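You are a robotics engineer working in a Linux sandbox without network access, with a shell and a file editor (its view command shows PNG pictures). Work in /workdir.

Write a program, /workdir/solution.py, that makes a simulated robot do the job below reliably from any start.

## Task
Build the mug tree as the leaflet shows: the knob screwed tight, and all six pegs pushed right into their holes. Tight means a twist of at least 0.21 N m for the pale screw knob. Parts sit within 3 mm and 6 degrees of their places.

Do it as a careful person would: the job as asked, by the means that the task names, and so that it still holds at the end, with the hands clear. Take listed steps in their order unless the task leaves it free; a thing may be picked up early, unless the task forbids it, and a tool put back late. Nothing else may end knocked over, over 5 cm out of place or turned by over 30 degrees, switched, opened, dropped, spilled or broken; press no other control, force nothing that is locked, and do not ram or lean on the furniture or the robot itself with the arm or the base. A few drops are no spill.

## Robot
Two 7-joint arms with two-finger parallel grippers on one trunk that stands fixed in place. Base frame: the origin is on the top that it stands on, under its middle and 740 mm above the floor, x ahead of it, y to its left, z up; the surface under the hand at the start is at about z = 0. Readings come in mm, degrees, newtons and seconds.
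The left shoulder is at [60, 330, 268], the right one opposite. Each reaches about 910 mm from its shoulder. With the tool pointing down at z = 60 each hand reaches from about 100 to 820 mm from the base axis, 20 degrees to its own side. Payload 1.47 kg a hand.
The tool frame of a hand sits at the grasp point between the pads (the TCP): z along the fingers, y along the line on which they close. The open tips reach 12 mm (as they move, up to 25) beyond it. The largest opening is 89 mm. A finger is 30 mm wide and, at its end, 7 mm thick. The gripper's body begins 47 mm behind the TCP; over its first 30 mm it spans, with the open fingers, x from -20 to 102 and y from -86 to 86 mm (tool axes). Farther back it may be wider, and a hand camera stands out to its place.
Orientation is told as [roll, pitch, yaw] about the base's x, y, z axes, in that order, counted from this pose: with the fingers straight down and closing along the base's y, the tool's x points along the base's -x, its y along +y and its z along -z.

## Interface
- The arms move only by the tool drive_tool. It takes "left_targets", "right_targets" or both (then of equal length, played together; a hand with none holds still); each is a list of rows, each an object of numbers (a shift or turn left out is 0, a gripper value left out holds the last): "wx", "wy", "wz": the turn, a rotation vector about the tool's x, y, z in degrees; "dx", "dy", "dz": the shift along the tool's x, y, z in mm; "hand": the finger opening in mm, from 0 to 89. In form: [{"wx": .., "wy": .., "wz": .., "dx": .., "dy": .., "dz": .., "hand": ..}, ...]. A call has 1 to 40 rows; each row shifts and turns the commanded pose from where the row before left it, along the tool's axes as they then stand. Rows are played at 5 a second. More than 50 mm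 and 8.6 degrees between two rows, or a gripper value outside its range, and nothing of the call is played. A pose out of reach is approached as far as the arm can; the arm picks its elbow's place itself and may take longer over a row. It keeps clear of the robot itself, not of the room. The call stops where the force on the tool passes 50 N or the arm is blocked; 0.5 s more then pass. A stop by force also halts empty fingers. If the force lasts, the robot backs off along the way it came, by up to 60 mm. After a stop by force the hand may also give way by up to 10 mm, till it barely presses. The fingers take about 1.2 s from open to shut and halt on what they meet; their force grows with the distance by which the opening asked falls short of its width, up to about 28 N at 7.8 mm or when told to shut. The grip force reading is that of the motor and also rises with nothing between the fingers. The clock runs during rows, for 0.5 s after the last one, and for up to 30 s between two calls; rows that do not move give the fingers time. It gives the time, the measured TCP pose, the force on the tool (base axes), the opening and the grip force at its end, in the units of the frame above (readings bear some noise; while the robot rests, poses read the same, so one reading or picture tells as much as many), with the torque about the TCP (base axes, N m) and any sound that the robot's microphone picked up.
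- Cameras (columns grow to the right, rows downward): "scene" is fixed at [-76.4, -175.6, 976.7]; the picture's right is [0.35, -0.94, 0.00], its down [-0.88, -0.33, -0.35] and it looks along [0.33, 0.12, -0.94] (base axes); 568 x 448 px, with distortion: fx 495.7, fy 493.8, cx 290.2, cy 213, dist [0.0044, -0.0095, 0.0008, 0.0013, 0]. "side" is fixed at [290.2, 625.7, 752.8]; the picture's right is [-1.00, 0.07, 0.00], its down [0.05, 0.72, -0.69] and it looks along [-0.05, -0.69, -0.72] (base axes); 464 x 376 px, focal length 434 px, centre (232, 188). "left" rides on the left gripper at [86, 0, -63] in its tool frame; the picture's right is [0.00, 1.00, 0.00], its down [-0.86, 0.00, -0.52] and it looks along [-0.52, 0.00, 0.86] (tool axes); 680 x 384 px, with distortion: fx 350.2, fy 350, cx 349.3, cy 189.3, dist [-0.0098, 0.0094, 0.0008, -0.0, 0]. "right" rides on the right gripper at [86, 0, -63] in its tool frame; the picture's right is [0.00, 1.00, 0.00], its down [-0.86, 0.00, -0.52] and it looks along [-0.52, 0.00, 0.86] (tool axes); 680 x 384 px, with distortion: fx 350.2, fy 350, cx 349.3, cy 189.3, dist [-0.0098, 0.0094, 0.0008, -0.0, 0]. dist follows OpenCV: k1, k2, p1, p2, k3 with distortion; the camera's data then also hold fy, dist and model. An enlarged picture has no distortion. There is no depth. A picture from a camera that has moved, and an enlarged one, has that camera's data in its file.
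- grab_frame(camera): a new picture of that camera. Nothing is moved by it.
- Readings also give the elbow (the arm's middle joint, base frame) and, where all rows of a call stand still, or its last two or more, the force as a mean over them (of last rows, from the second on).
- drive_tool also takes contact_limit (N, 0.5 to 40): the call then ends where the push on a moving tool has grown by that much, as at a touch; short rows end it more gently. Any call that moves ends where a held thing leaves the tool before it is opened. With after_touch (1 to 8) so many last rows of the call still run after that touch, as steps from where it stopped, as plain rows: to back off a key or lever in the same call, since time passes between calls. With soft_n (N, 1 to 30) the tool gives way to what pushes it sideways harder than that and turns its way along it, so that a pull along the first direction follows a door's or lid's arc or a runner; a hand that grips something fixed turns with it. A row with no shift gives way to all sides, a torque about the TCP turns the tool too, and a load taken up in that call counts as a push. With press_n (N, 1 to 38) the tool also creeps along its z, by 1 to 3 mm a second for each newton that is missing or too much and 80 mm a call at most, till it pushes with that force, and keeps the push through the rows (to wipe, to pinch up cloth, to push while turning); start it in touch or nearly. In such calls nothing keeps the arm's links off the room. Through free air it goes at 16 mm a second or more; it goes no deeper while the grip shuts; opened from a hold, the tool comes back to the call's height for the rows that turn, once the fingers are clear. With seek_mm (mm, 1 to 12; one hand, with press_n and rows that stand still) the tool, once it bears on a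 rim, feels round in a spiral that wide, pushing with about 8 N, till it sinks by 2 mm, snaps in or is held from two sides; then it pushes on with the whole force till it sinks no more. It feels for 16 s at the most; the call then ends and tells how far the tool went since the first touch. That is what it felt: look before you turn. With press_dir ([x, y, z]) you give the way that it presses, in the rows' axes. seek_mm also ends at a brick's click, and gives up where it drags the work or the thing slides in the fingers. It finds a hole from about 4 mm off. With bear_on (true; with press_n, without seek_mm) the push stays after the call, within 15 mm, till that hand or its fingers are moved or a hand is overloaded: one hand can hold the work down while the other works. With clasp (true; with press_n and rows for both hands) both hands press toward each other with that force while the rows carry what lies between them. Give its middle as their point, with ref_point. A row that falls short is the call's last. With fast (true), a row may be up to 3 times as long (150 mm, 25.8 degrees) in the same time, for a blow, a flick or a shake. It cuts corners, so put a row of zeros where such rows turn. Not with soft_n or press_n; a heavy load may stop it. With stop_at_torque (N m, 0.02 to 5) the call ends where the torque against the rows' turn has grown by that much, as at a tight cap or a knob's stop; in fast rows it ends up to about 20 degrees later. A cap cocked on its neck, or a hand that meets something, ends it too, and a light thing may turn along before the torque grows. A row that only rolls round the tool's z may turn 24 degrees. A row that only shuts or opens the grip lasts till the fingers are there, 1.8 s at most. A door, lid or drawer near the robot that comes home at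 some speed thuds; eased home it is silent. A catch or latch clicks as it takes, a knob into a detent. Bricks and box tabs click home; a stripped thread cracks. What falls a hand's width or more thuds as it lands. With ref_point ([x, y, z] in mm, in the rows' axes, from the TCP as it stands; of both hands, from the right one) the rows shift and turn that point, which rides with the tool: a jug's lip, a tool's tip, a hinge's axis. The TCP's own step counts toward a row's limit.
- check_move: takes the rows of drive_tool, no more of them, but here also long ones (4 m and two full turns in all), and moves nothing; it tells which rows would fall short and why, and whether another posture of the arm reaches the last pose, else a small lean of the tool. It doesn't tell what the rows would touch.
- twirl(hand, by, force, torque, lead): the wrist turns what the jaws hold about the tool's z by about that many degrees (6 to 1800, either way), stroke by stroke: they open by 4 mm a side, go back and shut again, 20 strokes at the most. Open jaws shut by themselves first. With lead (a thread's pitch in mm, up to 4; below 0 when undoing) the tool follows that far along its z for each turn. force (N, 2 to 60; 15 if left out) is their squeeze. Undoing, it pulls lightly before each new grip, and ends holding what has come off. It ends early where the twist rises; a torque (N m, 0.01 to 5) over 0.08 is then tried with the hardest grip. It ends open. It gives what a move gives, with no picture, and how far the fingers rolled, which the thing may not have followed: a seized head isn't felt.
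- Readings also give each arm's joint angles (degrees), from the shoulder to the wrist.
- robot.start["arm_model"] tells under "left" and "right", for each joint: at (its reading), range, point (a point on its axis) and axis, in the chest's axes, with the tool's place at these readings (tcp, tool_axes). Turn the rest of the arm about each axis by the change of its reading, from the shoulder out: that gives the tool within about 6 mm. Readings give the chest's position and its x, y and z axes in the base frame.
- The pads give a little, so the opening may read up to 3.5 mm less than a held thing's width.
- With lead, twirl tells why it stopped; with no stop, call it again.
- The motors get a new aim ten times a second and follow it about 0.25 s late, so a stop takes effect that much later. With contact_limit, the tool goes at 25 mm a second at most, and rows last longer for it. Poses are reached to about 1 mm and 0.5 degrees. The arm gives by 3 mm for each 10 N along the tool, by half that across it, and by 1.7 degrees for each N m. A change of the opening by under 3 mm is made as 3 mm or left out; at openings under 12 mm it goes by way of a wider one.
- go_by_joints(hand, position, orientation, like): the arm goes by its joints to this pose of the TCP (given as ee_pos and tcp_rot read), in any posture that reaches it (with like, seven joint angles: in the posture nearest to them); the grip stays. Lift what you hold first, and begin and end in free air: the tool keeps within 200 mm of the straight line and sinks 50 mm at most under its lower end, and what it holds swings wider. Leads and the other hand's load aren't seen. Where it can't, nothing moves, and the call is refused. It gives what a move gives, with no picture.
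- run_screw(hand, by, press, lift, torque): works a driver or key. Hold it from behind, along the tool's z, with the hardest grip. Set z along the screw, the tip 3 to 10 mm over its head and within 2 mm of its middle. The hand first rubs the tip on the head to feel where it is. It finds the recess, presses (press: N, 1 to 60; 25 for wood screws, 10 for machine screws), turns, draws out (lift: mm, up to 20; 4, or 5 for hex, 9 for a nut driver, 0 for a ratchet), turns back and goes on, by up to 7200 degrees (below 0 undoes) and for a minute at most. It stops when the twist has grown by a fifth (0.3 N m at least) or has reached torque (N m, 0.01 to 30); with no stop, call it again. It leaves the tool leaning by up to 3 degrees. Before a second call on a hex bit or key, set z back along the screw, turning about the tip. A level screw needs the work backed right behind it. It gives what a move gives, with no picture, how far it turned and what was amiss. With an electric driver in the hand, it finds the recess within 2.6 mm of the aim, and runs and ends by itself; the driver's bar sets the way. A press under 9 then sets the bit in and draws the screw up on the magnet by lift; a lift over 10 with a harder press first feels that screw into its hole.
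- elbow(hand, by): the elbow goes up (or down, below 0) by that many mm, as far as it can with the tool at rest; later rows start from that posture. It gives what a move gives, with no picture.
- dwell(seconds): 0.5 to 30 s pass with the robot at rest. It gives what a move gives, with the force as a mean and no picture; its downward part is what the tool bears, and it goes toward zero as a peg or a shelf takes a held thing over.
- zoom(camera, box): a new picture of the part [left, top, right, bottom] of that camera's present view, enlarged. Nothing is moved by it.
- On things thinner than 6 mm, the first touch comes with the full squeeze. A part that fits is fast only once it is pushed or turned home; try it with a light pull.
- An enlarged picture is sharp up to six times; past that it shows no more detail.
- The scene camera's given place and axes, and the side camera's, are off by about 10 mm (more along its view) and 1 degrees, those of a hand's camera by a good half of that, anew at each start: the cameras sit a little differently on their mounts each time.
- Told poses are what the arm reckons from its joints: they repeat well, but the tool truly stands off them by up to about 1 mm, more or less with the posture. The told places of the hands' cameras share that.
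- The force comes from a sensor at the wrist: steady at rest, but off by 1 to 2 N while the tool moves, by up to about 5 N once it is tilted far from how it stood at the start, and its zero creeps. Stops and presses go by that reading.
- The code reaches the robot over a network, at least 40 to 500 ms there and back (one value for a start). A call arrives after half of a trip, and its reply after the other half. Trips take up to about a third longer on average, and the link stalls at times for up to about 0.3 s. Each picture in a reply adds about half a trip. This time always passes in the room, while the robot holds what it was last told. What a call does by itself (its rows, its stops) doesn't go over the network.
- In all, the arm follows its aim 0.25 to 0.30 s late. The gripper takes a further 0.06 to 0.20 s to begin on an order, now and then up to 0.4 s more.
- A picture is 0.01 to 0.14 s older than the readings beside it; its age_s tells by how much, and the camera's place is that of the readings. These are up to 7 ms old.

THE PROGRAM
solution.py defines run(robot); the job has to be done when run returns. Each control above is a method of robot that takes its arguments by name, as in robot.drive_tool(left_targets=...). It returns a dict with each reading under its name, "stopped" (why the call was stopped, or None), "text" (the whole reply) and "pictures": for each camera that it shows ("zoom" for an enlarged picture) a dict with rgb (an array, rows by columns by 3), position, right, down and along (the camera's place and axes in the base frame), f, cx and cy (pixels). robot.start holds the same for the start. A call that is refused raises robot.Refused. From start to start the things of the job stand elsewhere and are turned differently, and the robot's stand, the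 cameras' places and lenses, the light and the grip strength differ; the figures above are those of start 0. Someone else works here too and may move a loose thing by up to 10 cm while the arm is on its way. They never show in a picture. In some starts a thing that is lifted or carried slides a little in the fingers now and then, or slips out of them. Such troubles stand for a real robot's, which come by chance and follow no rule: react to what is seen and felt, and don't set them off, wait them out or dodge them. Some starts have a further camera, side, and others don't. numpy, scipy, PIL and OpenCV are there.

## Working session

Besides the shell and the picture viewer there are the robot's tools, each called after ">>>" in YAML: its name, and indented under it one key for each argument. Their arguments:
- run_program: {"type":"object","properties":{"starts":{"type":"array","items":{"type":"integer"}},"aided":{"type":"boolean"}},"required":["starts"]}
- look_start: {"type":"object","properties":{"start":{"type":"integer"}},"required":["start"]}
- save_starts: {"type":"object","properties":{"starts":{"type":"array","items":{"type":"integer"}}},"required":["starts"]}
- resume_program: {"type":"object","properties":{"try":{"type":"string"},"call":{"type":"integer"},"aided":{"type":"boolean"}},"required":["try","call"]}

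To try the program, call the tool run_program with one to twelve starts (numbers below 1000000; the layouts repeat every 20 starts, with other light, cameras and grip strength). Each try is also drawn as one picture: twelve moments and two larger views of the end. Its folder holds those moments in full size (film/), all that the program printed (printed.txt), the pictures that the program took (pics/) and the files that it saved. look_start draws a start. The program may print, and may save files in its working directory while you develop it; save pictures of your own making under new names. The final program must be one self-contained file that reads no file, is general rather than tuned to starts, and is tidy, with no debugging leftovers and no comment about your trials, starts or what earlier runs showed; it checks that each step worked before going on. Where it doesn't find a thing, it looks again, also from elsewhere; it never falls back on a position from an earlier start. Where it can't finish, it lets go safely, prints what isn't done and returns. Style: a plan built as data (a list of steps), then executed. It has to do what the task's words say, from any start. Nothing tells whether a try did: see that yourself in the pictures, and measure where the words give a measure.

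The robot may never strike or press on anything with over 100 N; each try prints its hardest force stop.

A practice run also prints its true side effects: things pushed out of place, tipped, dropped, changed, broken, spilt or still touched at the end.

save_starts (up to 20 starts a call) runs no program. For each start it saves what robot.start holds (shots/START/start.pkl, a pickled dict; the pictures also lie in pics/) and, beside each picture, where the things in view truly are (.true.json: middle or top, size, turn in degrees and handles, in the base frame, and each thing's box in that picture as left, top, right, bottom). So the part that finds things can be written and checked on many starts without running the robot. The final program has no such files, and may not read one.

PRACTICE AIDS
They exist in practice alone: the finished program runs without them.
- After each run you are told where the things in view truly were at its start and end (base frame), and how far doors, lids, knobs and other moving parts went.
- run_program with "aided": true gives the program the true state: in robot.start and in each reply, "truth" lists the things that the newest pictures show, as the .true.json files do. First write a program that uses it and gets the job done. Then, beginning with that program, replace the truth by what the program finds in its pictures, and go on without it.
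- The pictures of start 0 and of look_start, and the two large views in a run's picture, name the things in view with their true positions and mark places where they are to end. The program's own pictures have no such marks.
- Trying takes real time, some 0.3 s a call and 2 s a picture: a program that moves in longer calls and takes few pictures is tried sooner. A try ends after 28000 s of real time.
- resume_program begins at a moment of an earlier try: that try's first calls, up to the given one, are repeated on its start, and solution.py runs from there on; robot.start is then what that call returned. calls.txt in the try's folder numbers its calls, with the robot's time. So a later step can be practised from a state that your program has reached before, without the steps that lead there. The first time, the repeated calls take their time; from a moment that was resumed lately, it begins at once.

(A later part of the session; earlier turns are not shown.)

```bash
cd /workdir; cat src/20_vision.py
```

```text
# ---------------------------------------------------------------- shapes

def perpendicular(points, tangents, outward, eye):
    """Normals of the planes through the eye and these pieces of edge, pointing outward."""
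    normals = unit(np.cross(tangents, points - eye))
    return normals * np.where(np.sum(normals * outward, -1) < 0, -1, 1)[:, None]


@dataclass
class Edges:
    """Points on edges, with the normals of the planes in which the eye sees them."""
    points: np.ndarray
    normals: np.ndarray

    def __add__(self, other):
        return Edges(np.r_[self.points, other.points], np.r_[self.normals, other.normals])

    def __getitem__(self, which):
        return Edges(self.points[which], self.normals[which])

    def moved(self, T):
        return Edges(apply(T, self.points), self.normals @ T[:3, :3].T)


class Turned:
    """A part turned on a lathe. Its frame is at the middle of its underside, z along its axis."""

    def __init__(self, name, colour, profile, bore=0.0, holes=False):
        self.name, self.colour, self.bore, self.holes = name, colour, bore, holes
        self.profile = np.array(profile, float)
        self.radius, self.height = self.profile.max(0)
        self.middle = UP * self.height / 2

    def rings(self, count=24):
        around = heading(np.linspace(0, 360, count, endpoint=False))
        return self.profile[:, None, :1] * around + self.profile[:, None, 1:] * UP

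    def outline(self, eye):
        """Where the line of sight grazes the part, seen from a point in its frame."""
        closed = np.r_[[[0, self.profile[0, 1]]], self.profile, [[0, self.profile[-1, 1]]]]
        steps = np.diff(closed, axis=0)
        faces = unit(steps[:, ::-1] * [1, -1])
        distance, towards = max(norm(eye[:2]), 1e-6), bearing(eye)
        level = np.sum(faces * (closed[:-1] - [0, eye[2]]), 1)
        spacing = max(1.5, self.radius / 14)
        points, tangents, outward = [], [], []
        for start, step, (out, up), offset in zip(closed, steps, faces, level):
            if abs(offset) < abs(out) * distance:
                count = int(norm(step) / spacing + 0.7)
                r, z = (start + (np.arange(count)[:, None] + 0.5) / max(count, 1) * step).T
                for side in (-1, 1):
                    way = heading(towards + side * np.degrees(np.arccos(offset / (out * distance))))
                    points.append(r[:, None] * way + z[:, None] * UP)
                    tangents.append(np.tile(step[0] * way + step[1] * UP, (count, 1)))
                    outward.append(np.tile(out * way + up * UP, (count, 1)))
        for k, (r, z) in enumerate(self.profile):
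            if steps[k, 0] * steps[k + 1, 1] > steps[k, 1] * steps[k + 1, 0]:
                angles = np.linspace(0, 360, int(2 * np.pi * r / spacing) + 1, endpoint=False)
                facing = faces[k:k + 2, :1] * distance * np.cos(np.radians(angles - towards)) - level[k:k + 2, None]
                ways = heading(angles[facing[0] * facing[1] < 0])
                out, up = faces[k] + faces[k + 1]
                points.append(r * ways + z * UP)
                tangents.append(np.cross(UP, ways))
                outward.append(out * ways + up * UP)
        points, tangents, outward = map(np.concatenate, (points, tangents, outward))
        return Edges(points, perpendicular(points, tangents, outward, eye))

    def marks(self, eye, bore=True, holes=True):
        """The rims of the bore and of the peg holes that face the eye."""
        around = heading(np.arange(0, 360, 15.0))
        rims = []
        if bore and self.bore and abs(unit(eye - self.middle)[2]) > 0.5:
            rims.append(self.bore * around + UP * self.height * (eye[2] > 0))
        for angle in HOLE_BEARINGS if holes and self.holes else ():
            mouth, axis = hole(angle)
            if unit(eye - mouth) @ heading(angle) > 0.25:
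                rims.append(hole_rim(angle, around))
        edges = Edges(np.empty((0, 3)), np.empty((0, 3)))
        for rim in rims:
            edges += Edges(rim, perpendicular(rim, np.roll(rim, 1, 0) - np.roll(rim, -1, 0), rim - rim.mean(0), eye))
        return edges

    def balls(self):
        """Balls that cover the part."""
        radius = min(self.radius, self.height / 2)
        heights = np.linspace(0.8 * radius, self.height - 0.8 * radius, int(self.height / radius / 1.5) + 1)
        return np.array([(0, 0, z, self.radius + 1) for z in heights])

    def tiers(self):
        """Cylinders (radius, bottom, top) that cover the part: one for its wide end, one for what is slender."""
        r, z = self.profile.T
        last = min(np.flatnonzero(r > self.radius / 2)[-1] + 1, len(r) - 1)
        return [(self.radius, z[0], z[last])] + [(r[last:].max(), z[last], self.height)] * int(z[last] < self.height - 5)


def hole(angle):
    """The mouth of a hub's peg hole and its axis, pointing out."""
    return heading(angle) * HUB.radius + UP * HOLE_HEIGHT, heading(angle, HOLE_RISE)


def hole_rim(angle, around):
    """Points where the hole meets the hub's wall, or nearer to or farther from its axis as `around` is scaled."""
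    side, up = around[:, :1] * HOLE_RADIUS, around[:, 1:2] * HOLE_RADIUS
    out = np.sqrt(HUB.radius ** 2 - side ** 2)
    rise = np.radians(HOLE_RISE)
    z = HOLE_HEIGHT + up / np.cos(rise) + (out - HUB.radius) * np.tan(rise)
    return out * heading(angle) + side * heading(angle + 90) + z * UP


HOLE_BEARINGS, HOLE_HEIGHT, HOLE_RISE, HOLE_RADIUS = (0.0, 120.0, 240.0), 30.5, 40.0, 5.1
HUB = Turned("hub", "pale", [(21.7, 0), (28.2, 2.8), (28.9, 4.9), (29, 40.7), (27.8, 44.4), (24.3, 49), (20.9, 50)],
             4.6, True)
SPACER = Turned("spacer", "red", [(17, 0), (18, 2), (18, 5), (14, 9), (17.5, 20), (17.5, 32), (14, 43), (18, 47),
                                  (18, 50), (17, 52)], 4.6)
COLLAR = Turned("collar", "red", [(13.5, 0), (18.3, 7), (18.3, 13), (13.5, 20)], 4.6)
KNOB = Turned("knob", "pale", [(11.7, 0), (13.1, 1.5), (13, 4.8), (8.5, 11), (12.1, 15), (15.7, 21), (15.7, 30),
                               (14.8, 33), (7.4, 42.4), (2.5, 47.2), (0.5, 48)])
PEG = Turned("peg", "dark", [(5, 0), (5, 27.7), (7.3, 29.7), (7.4, 32.7), (6, 35.6), (7.1, 49), (6.4, 63), (5.4, 79.5),
                             (8.6, 85), (8.5, 90.5), (0.4, 95)])
DISC = Turned("foot", "red", [(80, 0), (80, 11), (72, 18)])
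FOOT = Turned("foot", "red", [(80, 0), (80, 11), (72, 18), (58, 21), (32, 24), (22, 30), (14.5, 40), (23.5, 58),
                              (21.5, 73), (14, 85), (20.5, 94), (20, 98)])
ROD = Turned("rod", "steel", [(4, 98), (4, 279.8), (2.8, 281)])
MALLET_HEAD = Turned("mallet", "brown", [(33, 0), (37, 12), (35, 70), (28, 88)])
MALLET = Turned("mallet", "brown", [(45, 0), (45, 100), (22, 110), (22, 245)])


# ---------------------------------------------------------------- pictures

TONES = np.float32([[1, -1, 0], [0, 1, -1], [1 / 3, 1 / 3, 1 / 3]]).T
TONE_WEIGHTS = np.float32([3.0, 3.0, 1.0])


def soft_step(value, width):
    return 0.5 + 0.5 * np.tanh(value / width / 2)


def finger_blocks(opening):
    """The corners of boxes that cover the fingers and their links, in the tool frame."""
    half, tip = opening / 2, fingertip_reach(opening)
    boxes = [((-15, 15), (half, half + 7.3), (tip - 46, tip)), ((-8, 8), (half, half + 14.5), (tip - 60, tip - 17)),
             ((-20, 20), (half + 4, half + 40), (tip - 62, tip - 38))]
    return [np.array(list(itertools.product(*box))) * [1, side, 1] for box in boxes for side in (-1, 1)]


def told_frame(picture):
    u, _, v = np.linalg.svd(np.c_[picture["right"], picture["down"], picture["along"]])
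    return pose(picture["position"], u @ v)


class View:
    """A picture without its distortion, as tones: log red/green, log green/blue and log brightness."""

    def __init__(self, picture, frame, table=0.0, tool=None, opening=None, in_way=np.empty((0, 4))):
        self.frame, self.table, self.tool, self.opening, self.in_way = frame, table, tool, opening, in_way
        self.focal = np.array([picture["f"], picture.get("fy", picture["f"])])
        self.centre = np.array([picture["cx"], picture["cy"]])
        rgb = np.ascontiguousarray(picture["rgb"])
        if "dist" in picture:
            lens = np.r_[np.c_[np.diag(self.focal), self.centre], [[0, 0, 1]]]
            rgb = cv2.undistort(rgb, lens, np.array(picture["dist"]))
        self.light = cv2.GaussianBlur(rgb.astype(np.float32), (0, 0), 0.7) + 6
        self.tones = np.log(self.light) @ TONES
        self.size = np.array(rgb.shape[1::-1])

    @property
    def eye(self):
        return self.frame[:3, 3]

    def in_tool_frame(self):
        view = copy.copy(self)
        view.frame, view.tool = inverse(self.tool) @ self.frame, np.eye(4)
        view.in_way = np.c_[apply(inverse(self.tool), self.in_way[:, :3]), self.in_way[:, 3]]
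        return view

    def depth(self, points):
        return (points - self.eye) @ self.frame[:3, 2]

    def project(self, points):
        local = (np.asarray(points) - self.eye) @ self.frame[:3, :3]
        return local[..., :2] / np.maximum(local[..., 2:], 1.0) * self.focal + self.centre

    def on_plane(self, pixels, z=0.0):
        rays = np.concatenate([(pixels - self.centre) / self.focal, np.ones(pixels.shape[:-1] + (1,))], -1)
        rays = rays @ self.frame[:3, :3].T
        return self.eye + rays * (z - self.eye[2]) / np.minimum(rays[..., 2:], -1e-6)

    def sample(self, image, pixels):
        """An image's values at any array of pixels; zero outside it."""
        flat = np.clip(pixels.reshape(-1, 2), -9, 9000).astype(np.float32)
        grid = np.resize(flat, (len(flat) // 256 + 1, 256, 2))
        values = cv2.remap(image, grid, None, cv2.INTER_LINEAR)
        return values.reshape((-1,) + image.shape[2:])[:len(flat)].reshape(pixels.shape[:-1] + image.shape[2:])

    def shows(self, points):
        return (self.sample(self.clear, self.project(points)) > 0.9) & (self.depth(points) > 20)

    def paint(self, mask, points, value=1.0):
        """Marks what the convex hull of these points covers."""
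        if (self.depth(points) > 3).all():
            corners = cv2.convexHull(np.clip(self.project(points), -9000, 9000).astype(np.float32))
            cv2.fillConvexPoly(mask, np.round(corners * 8).astype(np.int32), value, shift=3)

    def silhouette(self, shape, frame):
        mask = np.zeros(self.size[::-1], np.float32)
        rings = apply(frame, shape.rings())
        for lower, upper in zip(rings, rings[1:]):
            self.paint(mask, np.r_[lower, upper])
        return mask

    @cached_property
    def clear(self):
        """Where the picture shows the room and not the hand's own fingers or the balls that are in its way."""
        hidden = np.ones(self.size[::-1], np.float32)
        hidden[3:-3, 3:-3] = 0
        for block in finger_blocks(self.opening) if self.tool is not None else ():
            self.paint(hidden, apply(self.tool, block))
        for ball in self.in_way[self.depth(self.in_way[:, :3]) > self.in_way[:, 3]]:
            centre, size = self.project(ball[:3]), 1.1 * ball[3] * self.focal[0] / self.depth(ball[:3])
            cv2.circle(hidden, np.clip(centre, -9000, 9000).astype(int).tolist(), int(size), 1.0, -1)
        return 1 - cv2.dilate(hidden, np.ones((int(self.focal[0] / 120) * 2 + 1,) * 2))

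    @cached_property
    def colours(self):
        """How much each pixel looks like each material."""
        red, yellow, bright = np.moveaxis(self.tones - np.float32(self.table), -1, 0)
        small = cv2.resize(np.clip(bright * 60 + 128, 0, 255).astype(np.uint8), None, fx=0.25, fy=0.25)
        around = (cv2.resize(cv2.medianBlur(small, 31), self.size).astype(np.float32) - 128) / 60
        reddish = soft_step(red - 0.07 - 0.35 * np.maximum(yellow, 0.1), 0.02)
        return {"red": reddish,
                "pale": soft_step(yellow + 0.05 * np.clip(bright, -1, 1) - 0.115, 0.02) * (1 - reddish),
                "dark": soft_step(np.maximum(around, -0.4) - bright - 0.27, 0.05) * soft_step(red + 0.06, 0.02),
                "brown": soft_step(yellow - 0.11, 0.02) * soft_step(0.25 - red, 0.03) * soft_step(-bright, 0.08),
                "paper": soft_step(-red - yellow - 0.12, 0.025) * soft_step(bright, 0.08)}

    def normals(self, edges):
        return unit((edges.normals @ self.frame[:3, :3])[:, :2] / self.focal)

    def contrast(self, edges, offsets):
        """How sharply the tones change at these distances (mm) outward of each edge point."""
        scale = self.focal[0] / self.depth(edges.points)[:, None, None]
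        normals = self.normals(edges)[:, None]
        pixels = self.project(edges.points)[:, None] + normals * offsets[:, None] * scale
        step = np.maximum(1.0, 0.6 * (offsets[1] - offsets[0]) * scale) * normals
        along = np.clip(0.5 * scale, 0.7, 3.0) * normals[..., ::-1] * [1, -1]
        outer, inner = (sum(self.sample(self.light, pixels + k * along + side) for k in (-1, 0, 1)) for side in (step, -step))
        level = cv2.blur(outer + inner, (15, 1)) / 2 + 1e-3
        inside = ((pixels > 3) & (pixels < self.size - 4)).all(-1)
        return norm((outer - inner) / level @ TONES * TONE_WEIGHTS) * inside

    def find_edges(self, edges, reach):
        """The pixel of the sharpest edge within reach (mm) of each point, and how clear it is (0 to 1)."""
        scale = self.focal[0] / self.depth(edges.points)
        reach = max(reach, 2.0 / np.median(scale))
        offsets = np.linspace(-reach, reach, 25)
        contrast = self.contrast(edges, offsets)
        peaks = (contrast[:, 1:-1] >= contrast[:, :-2]) & (contrast[:, 1:-1] >= contrast[:, 2:])
        best = 1 + np.argmax(contrast[:, 1:-1] * peaks * (1 - 0.6 * (offsets[1:-1] / reach) ** 2), 1)
        rows = np.arange(len(best))
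        before, peak, after = (contrast[rows, best + k] for k in (-1, 0, 1))
        fraction = np.clip((after - before) / (2 * (2 * peak - before - after) + 1e-6), -0.5, 0.5)
        distance = (offsets[best] + fraction * (offsets[1] - offsets[0])) * scale
        pixels = self.project(edges.points) + self.normals(edges) * distance[:, None]
        return pixels, np.clip((peak - 0.04) / 0.14, 0, 1) * peaks[rows, best - 1]


# ---------------------------------------------------------------- measuring things

@dataclass(eq=False)
class Thing:
    """A part and its frame."""
    shape: Turned
    frame: np.ndarray

    @property
    def place(self):
        return self.frame[:3, 3]

    @property
    def axis(self):
        return self.frame[:3, 2]

    @property
    def upright(self):
        return abs(self.axis[2]) > 0.9

    @property
    def middle(self):
        return apply(self.frame, self.shape.middle)

    @property
    def yaw(self):
        return bearing(self.frame[:3, 0])

    def moved(self, T):
        return Thing(self.shape, T @ self.frame)

    def balls(self):
        balls = self.shape.balls()
        return np.c_[apply(self.frame, balls[:, :3]), balls[:, 3]]

    def cylinders(self):
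        return [(*self.place[:2], radius, *sorted(self.place[2] + self.axis[2] * np.array(ends)))
                for radius, *ends in self.shape.tiers()]


def visible_edges(view, things, hiding=(), bore=True, holes=True):
    """The edges of these things that no finger and no other thing hides."""
    everything = [*things, *hiding]
    masks = [view.silhouette(thing.shape, thing.frame) for thing in everything]
    found = Edges(np.empty((0, 3)), np.empty((0, 3)))
    for thing, own in zip(things, masks):
        eye = apply(inverse(thing.frame), view.eye)
        outline = thing.shape.outline(eye).moved(thing.frame)
        margin = np.maximum(1.5, 0.4 * view.focal[0] / np.maximum(view.depth(outline.points), 10))[:, None]
        edges = outline[view.sample(own, view.project(outline.points) + margin * view.normals(outline)) < 0.5]
        edges += thing.shape.marks(eye, bore, holes).moved(thing.frame)
        pixels = view.project(edges.points)
        shown = (view.sample(view.clear, pixels) > 0.9) & (view.depth(edges.points) > 20)
        for other, mask in zip(everything, masks):
            if other is not thing:
                covered = view.sample(cv2.dilate(mask, np.ones((5, 5))), pixels) > 0.1
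                shown &= ~(covered & in_front(other, edges.points, view.eye))
        found += edges[shown]
    return found


def in_front(thing, points, eye):
    """Whether the thing, where it covers these points in a picture, is the nearer."""
    start, ends = apply(inverse(thing.frame), eye), apply(inverse(thing.frame), points)
    samples = ends[:, None] + unit(start - ends)[:, None] * np.arange(0.0, 320.0, 3.0)[:, None]
    r, z = thing.shape.profile.T
    inside = norm(samples[..., :2]) < np.interp(samples[..., 2], z, r, left=-9, right=-9) + 1.5
    return inside.any(1)


@dataclass
class Fit:
    """A motion that brings things to where pictures show them, and the share of their edges that then agree."""
    motion: np.ndarray
    agreement: float
    count: int


def fit(views, things, spread, about=None, hiding=(), reach=4.0, **marks):
    """Moves things as one body till their edges meet those in the pictures.

    `spread` tells how far they may be off: shifts along and turns round the axes of the frame `about`.
    """
    def edges_after(motion):
        moved = [thing.moved(motion) for thing in things]
        pairs = [(view, visible_edges(view, moved, hiding, **marks)) for view in views]
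        return [(view, edges) for view, edges in pairs if len(edges.points)]

    about = pose(things[0].middle) if about is None else about
    shift = best_shift(edges_after(np.eye(4)), about[:3, :3], np.array(spread[:3], float), reach)
    return align(edges_after, about, np.array(spread, float), shift, (min(reach, 3.0), 2.0, 1.2, 0.8))


def align(edges_after, about, spread, shift, windows):
    """Seeks each edge within a narrowing window, and each time solves for the motion that meets them best."""
    state, free = np.r_[shift, 0, 0, 0], np.flatnonzero(spread)

    def motion(values):
        return about @ pose(values[:3], rotation(values[3:])) @ inverse(about)

    agreement, count = 0.0, 0
    for window in windows:
        seen = [(view, apply(inverse(motion(state)), edges.points), view.normals(edges), *view.find_edges(edges, window))
                for view, edges in edges_after(motion(state))]
        if not seen:
            break
        clearness = np.concatenate([item[4] for item in seen])
        pixel = np.concatenate([view.depth(apply(motion(state), points)) / view.focal[0] for view, points, *_ in seen])

        def misses(values):
            return pixel * np.concatenate([np.sum((view.project(apply(motion(values), points)) - pixels) * normals, 1)
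                                           for view, points, normals, pixels, _ in seen])

        noise = 0.08 + 0.35 * pixel
        J = np.array([misses(state + 0.01 * np.eye(6)[k]) - misses(state) for k in free]).T / 0.01
        for _ in range(6):
            miss = misses(state)
            weight = 0.25 * clearness / (1 + (miss / (noise + window / 8)) ** 2) ** 2 / noise ** 2
            state[free] -= np.linalg.solve(J.T @ (weight[:, None] * J) + np.diag(spread[free] ** -2.0),
                                           J.T @ (weight * miss) + state[free] / spread[free] ** 2)
        agreement = float(np.mean((np.abs(misses(state)) < 0.3 + pixel) * np.minimum(2 * clearness, 1)))
        count = len(pixel)
    return Fit(motion(state), agreement, count)


def best_shift(seen, axes, spread, reach):
    """The shift, up to reach, that lays the most edge points on edges."""
    steps = np.linspace(-reach, reach, 2 * int(min(reach / 0.7, 12)) + 1)
    grid = np.array(list(itertools.product(*[steps[np.abs(steps) <= 3 * s + 1e-6] for s in spread])))
    votes = -0.5 * np.sum((grid / np.maximum(spread, 1e-6)) ** 2, 1)
    offsets = np.linspace(-1.8 * reach, 1.8 * reach, 2 * len(steps) + 9)
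    for view, edges in seen:
        edges = edges[::len(edges.points) // 120 + 1]
        strength = np.minimum(view.contrast(edges, offsets) / 0.3, 1)
        index = np.round((grid @ axes.T @ edges.normals.T - offsets[0]) / (offsets[1] - offsets[0])).astype(int)
        votes += strength[np.arange(len(strength)), np.clip(index, 0, len(offsets) - 1)].sum(1)
    return grid[np.argmax(votes)]


def measure_held(view, load):
    """A part in the fingers, all in the tool frame, and how well the view agrees. It may have slid far, or swivelled."""
    def attempt(trial, shift, swivel, reach, doubt):
        found = fit([view], [trial], (shift, 0.3, shift, 0.2, swivel, 0.2), reach=reach, holes=False)
        return found.agreement * min(found.count / 30, 1) - doubt, trial.moved(found.motion)

    rated = [attempt(load, 1.5, 0.2, 3, 0)]
    rated += [attempt(load.moved(pose(-slide * load.axis)), 4, 0.2, 9, 0.04) for slide in (0, 10, 20, 30, 40)]
    rated.append(attempt(max(rated, key=lambda pair: pair[0])[1], 4, 6, 6, 0.14))
    return max(rated, key=lambda pair: pair[0])[::-1]


def measure_peg(view, peg):
    """A peg in the fingers, all in the tool frame. It may have slid, or swivelled as its end was pushed aside."""
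    pivot = apply(peg.frame, UP * 44)
    starts = [(swivel, 1.0) for swivel in (0, -4, 4, -8, 8, -13, 13, -19, 19)] + [(0, 3.5), (-7, 3.5), (7, 3.5)]
    rated = []
    for swivel, slide in starts:
        trial = peg.moved(turned(rotation([0, swivel, 0]), pivot))
        spread = (0.8 * slide, 0.3, 1.5 * slide, 0.2, 2, 0.2)
        found = fit([view], [trial], spread, pose(pivot), reach=4 * slide, holes=False)
        rated.append((found.agreement - 0.003 * abs(swivel) - 0.02 * slide, trial.moved(found.motion)))
    return max(rated, key=lambda pair: pair[0])[1]


def finger_edges(opening, eye):
    """The outline of the fingers in the tool frame."""
    pieces = [((15.3, 6.9, -4), (15.3, 6.9, -14), (0, 1, 0), 8), ((15.3, 3.3, -0.8), (15.3, 5.5, -0.8), (0, 0, 1), 4),
              ((7.4, 13.8, -23), (7.4, 13.8, -33), (0, 1, 0), 8)]
    if opening > 45:
        pieces += [((9, 0, 0.2), (-9, 0, 0.2), (0, -1, 1), 10), ((-14.8, 0, -7), (-14.8, 0, -34), (-1, -1, 0), 16)]
    corner = np.array([0, opening / 2, fingertip_reach(opening)])
    rows = np.array([(point + corner, np.subtract(end, start), outward) for start, end, outward, count in pieces
                     for point in np.linspace(start, end, count)])
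    points, tangents, outward = np.concatenate([rows, rows * [1, -1, 1]]).transpose(1, 0, 2)
    return Edges(points, perpendicular(points, tangents, outward, eye))


def camera_mount(views):
    """A hand camera's true frame in the tool frame, from where it sees the fingers at several openings."""
    views = [view.in_tool_frame() for view in views]
    told = views[0].frame
    sideways = np.arange(-21, 21.1, 1.2)
    shifts = np.array(list(itertools.product(sideways, sideways, np.arange(-35, 35.1, 2.5))))
    votes = 0
    for view in views:
        edges = finger_edges(view.opening, view.eye)[::2]
        pixels, step = view.project(edges.points + (shifts @ CAMERA_AXES.T)[:, None]), 3 * view.normals(edges)
        bright = np.ascontiguousarray(view.tones[..., 2])
        votes += np.clip(view.sample(bright, pixels + step) - view.sample(bright, pixels - step), -0.5, 0.5).sum(1)

    def edges_after(motion):
        return [(view, finger_edges(view.opening, apply(inverse(motion), view.eye)).moved(motion)) for view in views]

    found = align(edges_after, told, np.array([6, 6, 12, 0.5, 0.5, 0.5]), shifts[np.argmax(votes)], (2, 1.2, 0.8, 0.6))
    return inverse(found.motion) @ told, found.agreement
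```

```bash
cd /workdir; cat src/25_find.py src/30_room.py
```

```text
# ---------------------------------------------------------------- finding things

WORK_AREA = ((-90.0, -620.0), (720.0, 600.0))
BLOCK_TOP, SOCKET_FLOOR, SOCKET_PITCH = 28.0, 8.0, 48.0
LEAFLET_WIDTH, LEAFLET_HEIGHT, LEAFLET_RUN, LEAFLET_DEPTH = 420.0, 265.0, 134.0, 193.0
LEAFLET_FACE = np.array([(run, side * LEAFLET_WIDTH / 2, z) for side in (-1, 1)
                         for run, z in ((0, 0), (LEAFLET_RUN, LEAFLET_HEIGHT))])


def grid(low, high, step):
    return np.array(list(itertools.product(*[np.arange(a, b + 1e-6, step) for a, b in zip(low, high)], [0.0])))


def table_tones(views):
    """The usual tones of the table in front of the robot, if these views of one camera show enough of it."""
    places = grid((120, -340), (460, 400), 10)
    tones = np.concatenate([view.sample(view.tones, view.project(places))[view.shows(places)] for view in views])
    return np.median(tones, 0) if len(tones) > 100 else None


def likeness(view, shape, R, places, floor=0.0):
    """How well a picture shows the shape, turned by R, at each place (0 to 1), and how much of it is in sight.

    What is less than `floor` up the shape's axis is taken as hidden.
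    """
    profile = shape.profile[shape.profile[:, 1] >= floor]
    middle = places + R @ shape.middle
    sight = unit(middle - view.eye)
    side = unit(np.cross(sight, R[:, 2]))
    ways = heading(np.arange(0, 360, 22.5))
    ways = ways[:, :1] * side[:, None] + ways[:, 1:2] * np.cross(sight, side)[:, None]
    local = ways @ R
    r, z = np.moveaxis(profile[np.argmax(np.stack([norm(local[..., :2]), local[..., 2]], -1) @ profile.T, -1)], -1, 0)
    rim = (r[..., None] * unit(local * [1, 1, 0]) + z[..., None] * UP) @ R.T + places[:, None]
    heights = np.tile(np.linspace(profile[0, 1], shape.height, 6)[1:-1], 2)
    flanks = side[:, None] * np.repeat([1, -1], 4)[:, None]
    spine = places[:, None] + heights[:, None] * R[:, 2]
    rim = np.concatenate([rim, spine + flanks * np.interp(heights, *profile.T[::-1])[:, None]], 1)
    core = np.concatenate([0.5 * (rim[:, :16] + middle[:, None]), spine], 1)
    step = np.concatenate([ways, flanks], 1) * max(3.0, shape.radius / 14)
    inner, outer, core = view.project(rim - step), view.project(rim + step), view.project(core)
    weight = np.ones(rim.shape[:2])
    weight[:, 16:] = np.clip(shape.height * norm(np.cross(sight, R[:, 2])) / shape.radius / 2 - 0.7, 0, 2)[:, None]
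    shown = view.sample(view.clear, inner) * view.sample(view.clear, outer) * weight
    own = view.colours[shape.colour]
    score = view.sample(own, inner) * (0.4 + 0.6 * view.sample(own, core)) * (1 - view.sample(own, outer))
    return (score * shown).sum(1) / (shown.sum(1) + 1e-6), shown.sum(1) / weight.sum(1)


def standing(shape):
    """The frame of the shape as it stands over the origin; pegs stand in the sockets of their block."""
    return pose(UP * SOCKET_FLOOR * (shape is PEG))


def lying(shape, yaw):
    """The frame of the shape as it lies with its middle over the origin."""
    return pose_with(shape.middle, UP * min(shape.radius, 7.8 if shape is PEG else 99), swing(UP, heading(yaw)))


def evidence(views, shape, frame, places):
    """How well all the pictures agree that the shape rests like this at each place."""
    floor = BLOCK_TOP - SOCKET_FLOOR if shape is PEG and frame[2, 2] > 0.9 else 0.0
    scores, shown = np.array([likeness(view, shape, frame[:3, :3], places + frame[:3, 3], floor)
                              for view in views]).transpose(1, 0, 2)
    weights = np.clip(2 * shown - 0.6, 0, 1)
    return (scores * weights).sum(0) / (weights.sum(0) + 0.12), weights.sum(0)


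def presence(view, thing):
    """How much of the thing's own colour a view shows on its axis."""
    spine = apply(thing.frame, UP * np.linspace(0.3, 0.9, 7)[:, None] * thing.shape.height)
    spine = spine[view.shows(spine)]
    return view.sample(view.colours[thing.shape.colour], view.project(spine)).mean() if len(spine) else 0.0


def candidates(views, shape, frames, places, most):
    """The places and ways of resting at which the shape shows best, as pairs of score and thing."""
    middles = places + apply(frames[0], shape.middle)
    hits = sum(view.sample(view.colours[shape.colour] * view.clear, view.project(middles)) for view in views)
    places = places[hits > 0.4 * np.maximum(sum(view.shows(middles) for view in views), 1)]
    if not len(places):
        return []
    scores = np.array([evidence(views, shape, frame, places)[0] for frame in frames])
    best, found = scores.max(0), []
    while len(found) < most and best.max() > 0.2:
        k = np.argmax(best)
        found.append((best[k], Thing(shape, shifted(frames[np.argmax(scores[:, k])], places[k]))))
        best[norm(places - places[k]) < max(1.5 * shape.radius, 22)] = 0
    return found


def settle(views, thing, reach=4.0, hiding=()):
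    """The thing where its edges show it to rest, and how well they agree."""
    spread = (reach, reach, 0, 0, 0, 0) if thing.upright else (reach, reach, 0, 0, 0, 8)
    found = fit(views, [thing], spread, hiding=[*hiding, *socket(thing)], reach=reach, holes=False)
    return thing.moved(found.motion), found.agreement


def socket(thing):
    """The wood that hides the lower end of a peg that stands in its block."""
    stands = thing.shape is PEG and thing.upright
    return [Thing(Turned("block", "pale", [(12, 0), (12, BLOCK_TOP - SOCKET_FLOOR)]), thing.frame)] if stands else []


def find_parts(views, wanted, places, may_lie):
    """As many of each shape as are wanted and can be seen, each blot of colour taken for one thing only."""
    rated = []
    for shape, count in wanted.items():
        ways = [[standing(shape)]]
        if shape in may_lie:
            ways.append([lying(shape, yaw) for yaw in range(0, 360, 10 if shape is PEG else 20)])
        for frames in ways:
            for score, thing in candidates(views, shape, frames, places, count + 2):
                thing, agreement = settle(views, thing)
                rated.append((0.6 * score + 0.4 * agreement, thing))
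    in_block = [thing for _, thing in rated if socket(thing)]
    for k, (score, thing) in enumerate(rated):
        if thing in in_block:
            neighbours = sum(abs(norm(thing.place - other.place) - SOCKET_PITCH) < 4 for other in in_block)
            rated[k] = score + 0.1 * min(neighbours, 2), thing
    found = []
    for score, thing in sorted(rated, key=lambda pair: -pair[0]):
        alone = all(norm((thing.middle - other.middle)[:2]) > thing.shape.radius + other.shape.radius for other in found)
        if score > 0.42 and alone and sum(other.shape is thing.shape for other in found) < wanted[thing.shape]:
            found.append(thing)
    return found


def find_foot(views):
    rated = []
    for score, disc in candidates(views, DISC, [np.eye(4)], grid(*WORK_AREA, 7), 3):
        foot, agreement = settle(views, Thing(FOOT, disc.frame), 7.0)
        rated.append((score + agreement, foot))
    score, foot = max(rated, key=lambda pair: pair[0], default=(0, None))
    return foot if score > 0.7 else None


def find_mallet(views, places):
    rated = candidates(views, MALLET_HEAD, [np.eye(4)], places, 1)
    return [Thing(MALLET, head.frame) for score, head in rated if score > 0.35]


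def find_leaflet(views):
    """The frame of the leaflet's stand: at the middle of its front edge, x pointing away from the reader."""
    slope = unit([LEAFLET_RUN, 0, LEAFLET_HEIGHT])
    half = np.array([LEAFLET_WIDTH, np.hypot(LEAFLET_RUN, LEAFLET_HEIGHT)]) / 2
    border = np.array([point for s in np.linspace(-0.85, 0.85, 5) for end in (-1, 1) for point in ((s, end), (end, s))])
    papers = [cv2.morphologyEx(view.colours["paper"], cv2.MORPH_CLOSE, np.ones((9, 9))) for view in views]
    trials = [(yaw, grid((300, -200), (850, 750), 25)) for yaw in range(-75, 76, 7)]
    for margin in (25.0, 9.0):
        rated = []
        for yaw, places in trials:
            flat = [border * half + np.where(np.abs(border) == 1, border, 0) * way * margin for way in (-1, 1)]
            inner, outer = ((points[:, :1] * [0, 1, 0] + (points[:, 1:] + half[1]) * slope) @ rotation(UP * yaw).T
                            + places[:, None] for points in flat)
            votes = 0
            for view, paper in zip(views, papers):
                a, b = view.project(inner), view.project(outer)
                votes += (view.sample(view.clear, a) * view.sample(view.clear, b)
                          * (view.sample(paper, a) * (1 - view.sample(paper, b)) - 0.3)).sum(1)
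            rated.append((votes.max(), yaw, places[np.argmax(votes)]))
        votes, yaw, place = max(rated, key=lambda item: item[0])
        trials = [(yaw + turn, grid(place[:2] - 35, place[:2] + 35, 5)) for turn in range(-10, 11, 2)]
    return pose(place, rotation(UP * yaw)) if votes > 4 else None


def find_wall(views):
    """The brick wall behind the table, as the level unit vector toward it and its distance; or None."""
    points, votes = [], []
    for view in views:
        pixels = grid((4, 4), view.size - 5, 5)[:, :2]
        floor = view.on_plane(pixels)
        vote = np.minimum(view.sample(cv2.blur(view.colours["red"], (17, 17)), pixels), 0.7) - 0.35
        points.append(floor)
        votes.append(vote * view.sample(view.clear, pixels) * (norm(floor - view.eye) < 3000))
    points, votes = np.concatenate(points), np.concatenate(votes)
    rated = []
    for way in heading(np.arange(-90, 91, 2.0)):
        beyond = np.cumsum(np.histogram(np.minimum(points @ way, 1499), 240, (300, 1500), weights=votes)[0][::-1])[::-1]
        rated.append((beyond.max(), way, 300 + 5.0 * np.argmax(beyond)))
    votes, way, distance = max(rated, key=lambda item: item[0])
    return (way, distance) if votes > 12 else None


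def hole_yaw(views, hub, doubt=60.0):
    """The hub turned so that its holes lie on the dark spots that the pictures show, and how dark those are."""
    turns = np.arange(-60, 60, 1.5)
    angles = (turns[:, None] + HOLE_BEARINGS).ravel()
    around = heading(np.arange(0, 360, 45.0))
    inner, outer = (apply(hub.frame, [hole_rim(angle, around * scale) for angle in angles]) for scale in (0.5, 1.6))
    votes = 0
    for view in views:
        bright = np.ascontiguousarray(view.tones[..., 2])
        a, b = view.project(inner), view.project(outer)
        facing = np.sum(unit(view.eye - inner.mean(1)) * (heading(angles) @ hub.frame[:3, :3].T), 1)
        darker = np.clip(view.sample(bright, b) - view.sample(bright, a), -0.5, 0.7) * view.sample(view.clear, b)
        votes += ((np.median(darker, 1) + darker.mean(1)) / 2 * np.clip(5 * facing - 0.5, 0, 1)).reshape(-1, 3).sum(1)
    smooth = sum(np.roll(votes, k) for k in range(-3, 4))
    best = np.argmax(np.where(np.abs(turns) <= doubt, smooth, -np.inf))
    return Thing(HUB, hub.frame @ upright(0, turns[best])), votes[best]


def measure_holes(view, hub, doubt=60.0, hiding=()):
    """The hub, whose place is known, turned exactly as the rims of its holes show; None if no hole shows."""
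    hub, darkness = hole_yaw([view], hub, doubt)
    if darkness < 0.18:
        return None
    trials = [Thing(HUB, hub.frame @ upright(0, turn)) for turn in (-4, 0, 4)]
    fits = [(fit([view], [trial], (0.5, 0.5, 0.5, 0, 0, 2), trial.frame, hiding, 1.5), trial) for trial in trials]
    found, trial = max(fits, key=lambda pair: pair[0].agreement)
    return trial.moved(found.motion)


# ---------------------------------------------------------------- routes

TRUNK = [(0, 0, 54, 0, 115), (45, 0, 42, 70, 115), (-75, 0, 45, 70, 115), (-25, 0, 40, 100, 250),
         (-65, 0, 42, 250, 400), (-110, 0, 45, 400, 560), (-150, 0, 45, 560, 720)]
CRUISE_HEIGHTS = (0.0, 210.0, 330.0, 410.0)
NEEDED_GAP, AMPLE_GAP = 4.0, 28.0


@dataclass
class Obstacles:
    """Upright cylinders (x, y, radius, bottom, top), balls, the leaflet's frame and the wall."""
    cylinders: list = field(default_factory=list)
    balls: list = field(default_factory=list)
    leaflet: np.ndarray = None
    wall: tuple = None

    def gap(self, balls):
        """How far each of these balls is from the nearest obstacle."""
        x, y, z, radius = np.moveaxis(balls.astype(np.float32), -1, 0)
        gap = z + np.float32(NEEDED_GAP - 1)
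        gap = np.where(gap - radius > NEEDED_GAP + 6, 3 * gap - 2 * (radius + NEEDED_GAP + 6), gap)
        for cx, cy, r, bottom, top in np.float32(self.cylinders):
            out, over = np.hypot(x - cx, y - cy) - r, np.maximum(z - top, bottom - z)
            gap = np.minimum(gap, np.hypot(np.maximum(out, 0), np.maximum(over, 0))
                             + np.minimum(np.maximum(out, over), 0))
        for cx, cy, cz, r in np.float32(self.balls):
            gap = np.minimum(gap, np.sqrt((x - cx) ** 2 + (y - cy) ** 2 + (z - cz) ** 2) - r)
        if self.leaflet is not None:
            depth, side, _ = np.moveaxis(apply(inverse(self.leaflet), balls[..., :3]), -1, 0)
            face = unit([-LEAFLET_HEIGHT, LEAFLET_RUN]) @ [depth.ravel(), z.ravel()]
            stand = np.max([face.reshape(z.shape), z - LEAFLET_HEIGHT, np.abs(side) - LEAFLET_WIDTH / 2], 0)
            gap = np.minimum(gap, stand - 4)
            if self.wall is None:  # then the wall may be right behind the leaflet
                gap = np.minimum(gap, LEAFLET_DEPTH + 10 - depth)
        if self.wall is not None:
            gap = np.minimum(gap, self.wall[1] - 15 - balls[..., :3] @ self.wall[0])
        return gap - radius


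def arc(start, goal, centre, long_way, count):
    """Poses that swing about the shoulder from start to goal, the tool turning one way round or the other."""
    s = np.arange(1, count + 1) / count
    a, b = start[:3, 3] - centre, goal[:3, 3] - centre
    radius = norm(a[:2]) + s * (norm(b[:2]) - norm(a[:2]))
    path = np.tile(np.eye(4), (count, 1, 1))
    path[:, :3, 3] = centre + radius[:, None] * heading(bearing(a) + s * wrap(bearing(b) - bearing(a)))
    path[:, 2, 3] = start[2, 3] + s * (goal[2, 3] - start[2, 3])
    quaternion = Rotation.from_matrix(goal[:3, :3] @ start[:3, :3].T).as_quat()
    twist = wrap(2 * np.degrees(np.arctan2(quaternion[2], quaternion[3])))
    rest = rotation_vector(rotation(-UP * twist) @ goal[:3, :3] @ start[:3, :3].T)
    twist -= 360 * np.sign(twist) * long_way
    path[:, :3, :3] = rotation(s[:, None] * UP * twist) @ rotation(s[:, None] * rest) @ start[:3, :3]
    return path


@dataclass
class Choices:
    """Manoeuvres (poses joined by straight moves) of which any one will do, and the things they may come close to."""
    manoeuvres: list
    close_to: list = ()
    costs: list = None


@dataclass
class Route:
    """A way to the first pose of a manoeuvre, the room along it, and the posture in which the manoeuvre ends."""
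    choice: int
    path: np.ndarray
    gaps: np.ndarray
    work: np.ndarray
    joints: np.ndarray
    cost: float


class Planner:
    """Tries manoeuvres in thought, for reach and for room."""

    def __init__(self, arm, bench, opening=None, load=None, start=None):
        self.arm, self.linkage, self.bench = arm, arm.linkage, bench
        self.start, self.joints = start or (arm.aim, arm.joints)
        self.bare = hand_balls(arm.opening if opening is None else opening)
        self.loaded = np.r_[self.bare, load.balls()] if load else self.bare

    def gaps(self, balls, paths, postures, obstacles):
        """The room that is left to the arm and to these balls of its hand, at each pose of each path."""
        hand = np.einsum("nkij,sj->nksi", paths[..., :3, :3], balls[:, :3]) + paths[..., None, :3, 3]
        hand = np.concatenate([hand, np.broadcast_to(balls[:, 3:], hand.shape[:-1] + (1,))], -1)
        links = self.linkage.balls(postures.reshape(-1, 7)).reshape(paths.shape[:2] + (9, 4))
        gap = obstacles.gap(np.concatenate([hand, links[:, :, :6]], 2)).min(-1)
        base = Obstacles([(*self.linkage.shoulder[:2], 58.0, 0.0, 200.0)]).gap(hand).min(-1)
        apart = norm(hand[:, :, :6, None, :3] - links[:, :, None, 6:, :3])
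        own = (apart - hand[:, :, :6, None, 3] - links[:, :, None, 6:, 3]).min((-1, -2))
        return np.minimum(np.minimum(gap, base), own + 8)

    def slack(self, postures):
        return np.minimum(postures - self.linkage.low, self.linkage.high - postures).min(-1)

    def routes(self, choices, away=()):
        """Routes that work, the best first; if need be, as if some things were `away`."""
        obstacles, near = (self.bench.obstacles(self.arm, [*away, *more]) for more in ((), choices.close_to))
        ways, works, picks = [], [], []
        for choice, poses in enumerate(choices.manoeuvres):
            work = np.concatenate([poses[0][None]] + [line(a, b, 6) for a, b in zip(poses, poses[1:])])
            floor = -1.0
            for height in CRUISE_HEIGHTS:
                over = [shifted(T, UP * max(0.0, height - T[2, 3])) for T in (self.start, poses[0])]
                if over[0][2, 3] + over[1][2, 3] < floor + 30:
                    continue
                floor = over[0][2, 3] + over[1][2, 3]
                for long_way in (False, True):
                    swing_round = arc(over[0], over[1], self.linkage.shoulder, long_way, 22)
                    if lengths(over[0], swing_round)[1].sum() < 325:
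                        ways.append(np.concatenate([line(self.start, over[0], 6), swing_round,
                                                    line(over[1], poses[0], 7)]))
                        works.append(work)
                        picks.append(choice)
        if not ways:
            return []
        ways, works = np.array(ways), np.array(works)
        count = ways.shape[1]
        postures, short = self.linkage.follow(self.joints, np.concatenate([ways, works], 1))
        slack = self.slack(postures)
        jerk = np.abs(np.diff(postures, axis=1)).max((1, 2))
        least_slack = min(2.0, self.slack(self.joints) - 0.5)
        good = np.flatnonzero((short.max(1) < 2.5) & (slack[:, :count].min(1) > least_slack)
                              & (slack[:, count:].min(1) > 4) & (jerk < 32))
        if not len(good):
            return []
        on_way = self.gaps(self.loaded, ways[good], postures[good, :count], obstacles)
        at_work = self.gaps(self.bare, works[good], postures[good, count:], near).min(1)
        here = self.gaps(self.loaded, self.start[None, None], self.joints[None, None], obstacles)[0, 0]
        found = []
        for k, gaps, work_gap in zip(good, on_way, at_work):
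            shifts, turns = lengths(self.start, ways[k])
            run = np.cumsum(shifts + 2 * turns)
            wanted = np.minimum(min(here - 2, NEEDED_GAP) + run / 8, NEEDED_GAP + (run[-1] - run) / 8).clip(None, 20)
            if work_gap < NEEDED_GAP or (gaps < np.minimum(wanted, (wanted + NEEDED_GAP) / 2)).any():
                continue
            cost = np.maximum(shifts / ROW_SHIFT, turns / ROW_TURN).sum() / 5
            cost += 0.4 * max(0, AMPLE_GAP - work_gap) + 2 * max(0, (wanted - gaps).max())
            cost += 0.15 * max(0, 30 - slack[k, count:].min()) + 0.1 * max(0, jerk[k] - 15)
            cost += 0.05 * max(0, 35 - postures[k, count:, 3].min()) + 0.03 * max(0, abs(postures[k, -1, 2]) - 45)
            cost += 0.3 * max(0, 40 - np.hypot(postures[k, 6:, 1], np.abs(postures[k, 6:, 2]) - 90).min())  # shoulder lock
            cost += 0 if choices.costs is None else choices.costs[picks[k]]
            found.append(Route(picks[k], ways[k], gaps, works[k], postures[k, -1], float(cost)))
        return sorted(found, key=lambda route: route.cost)
```

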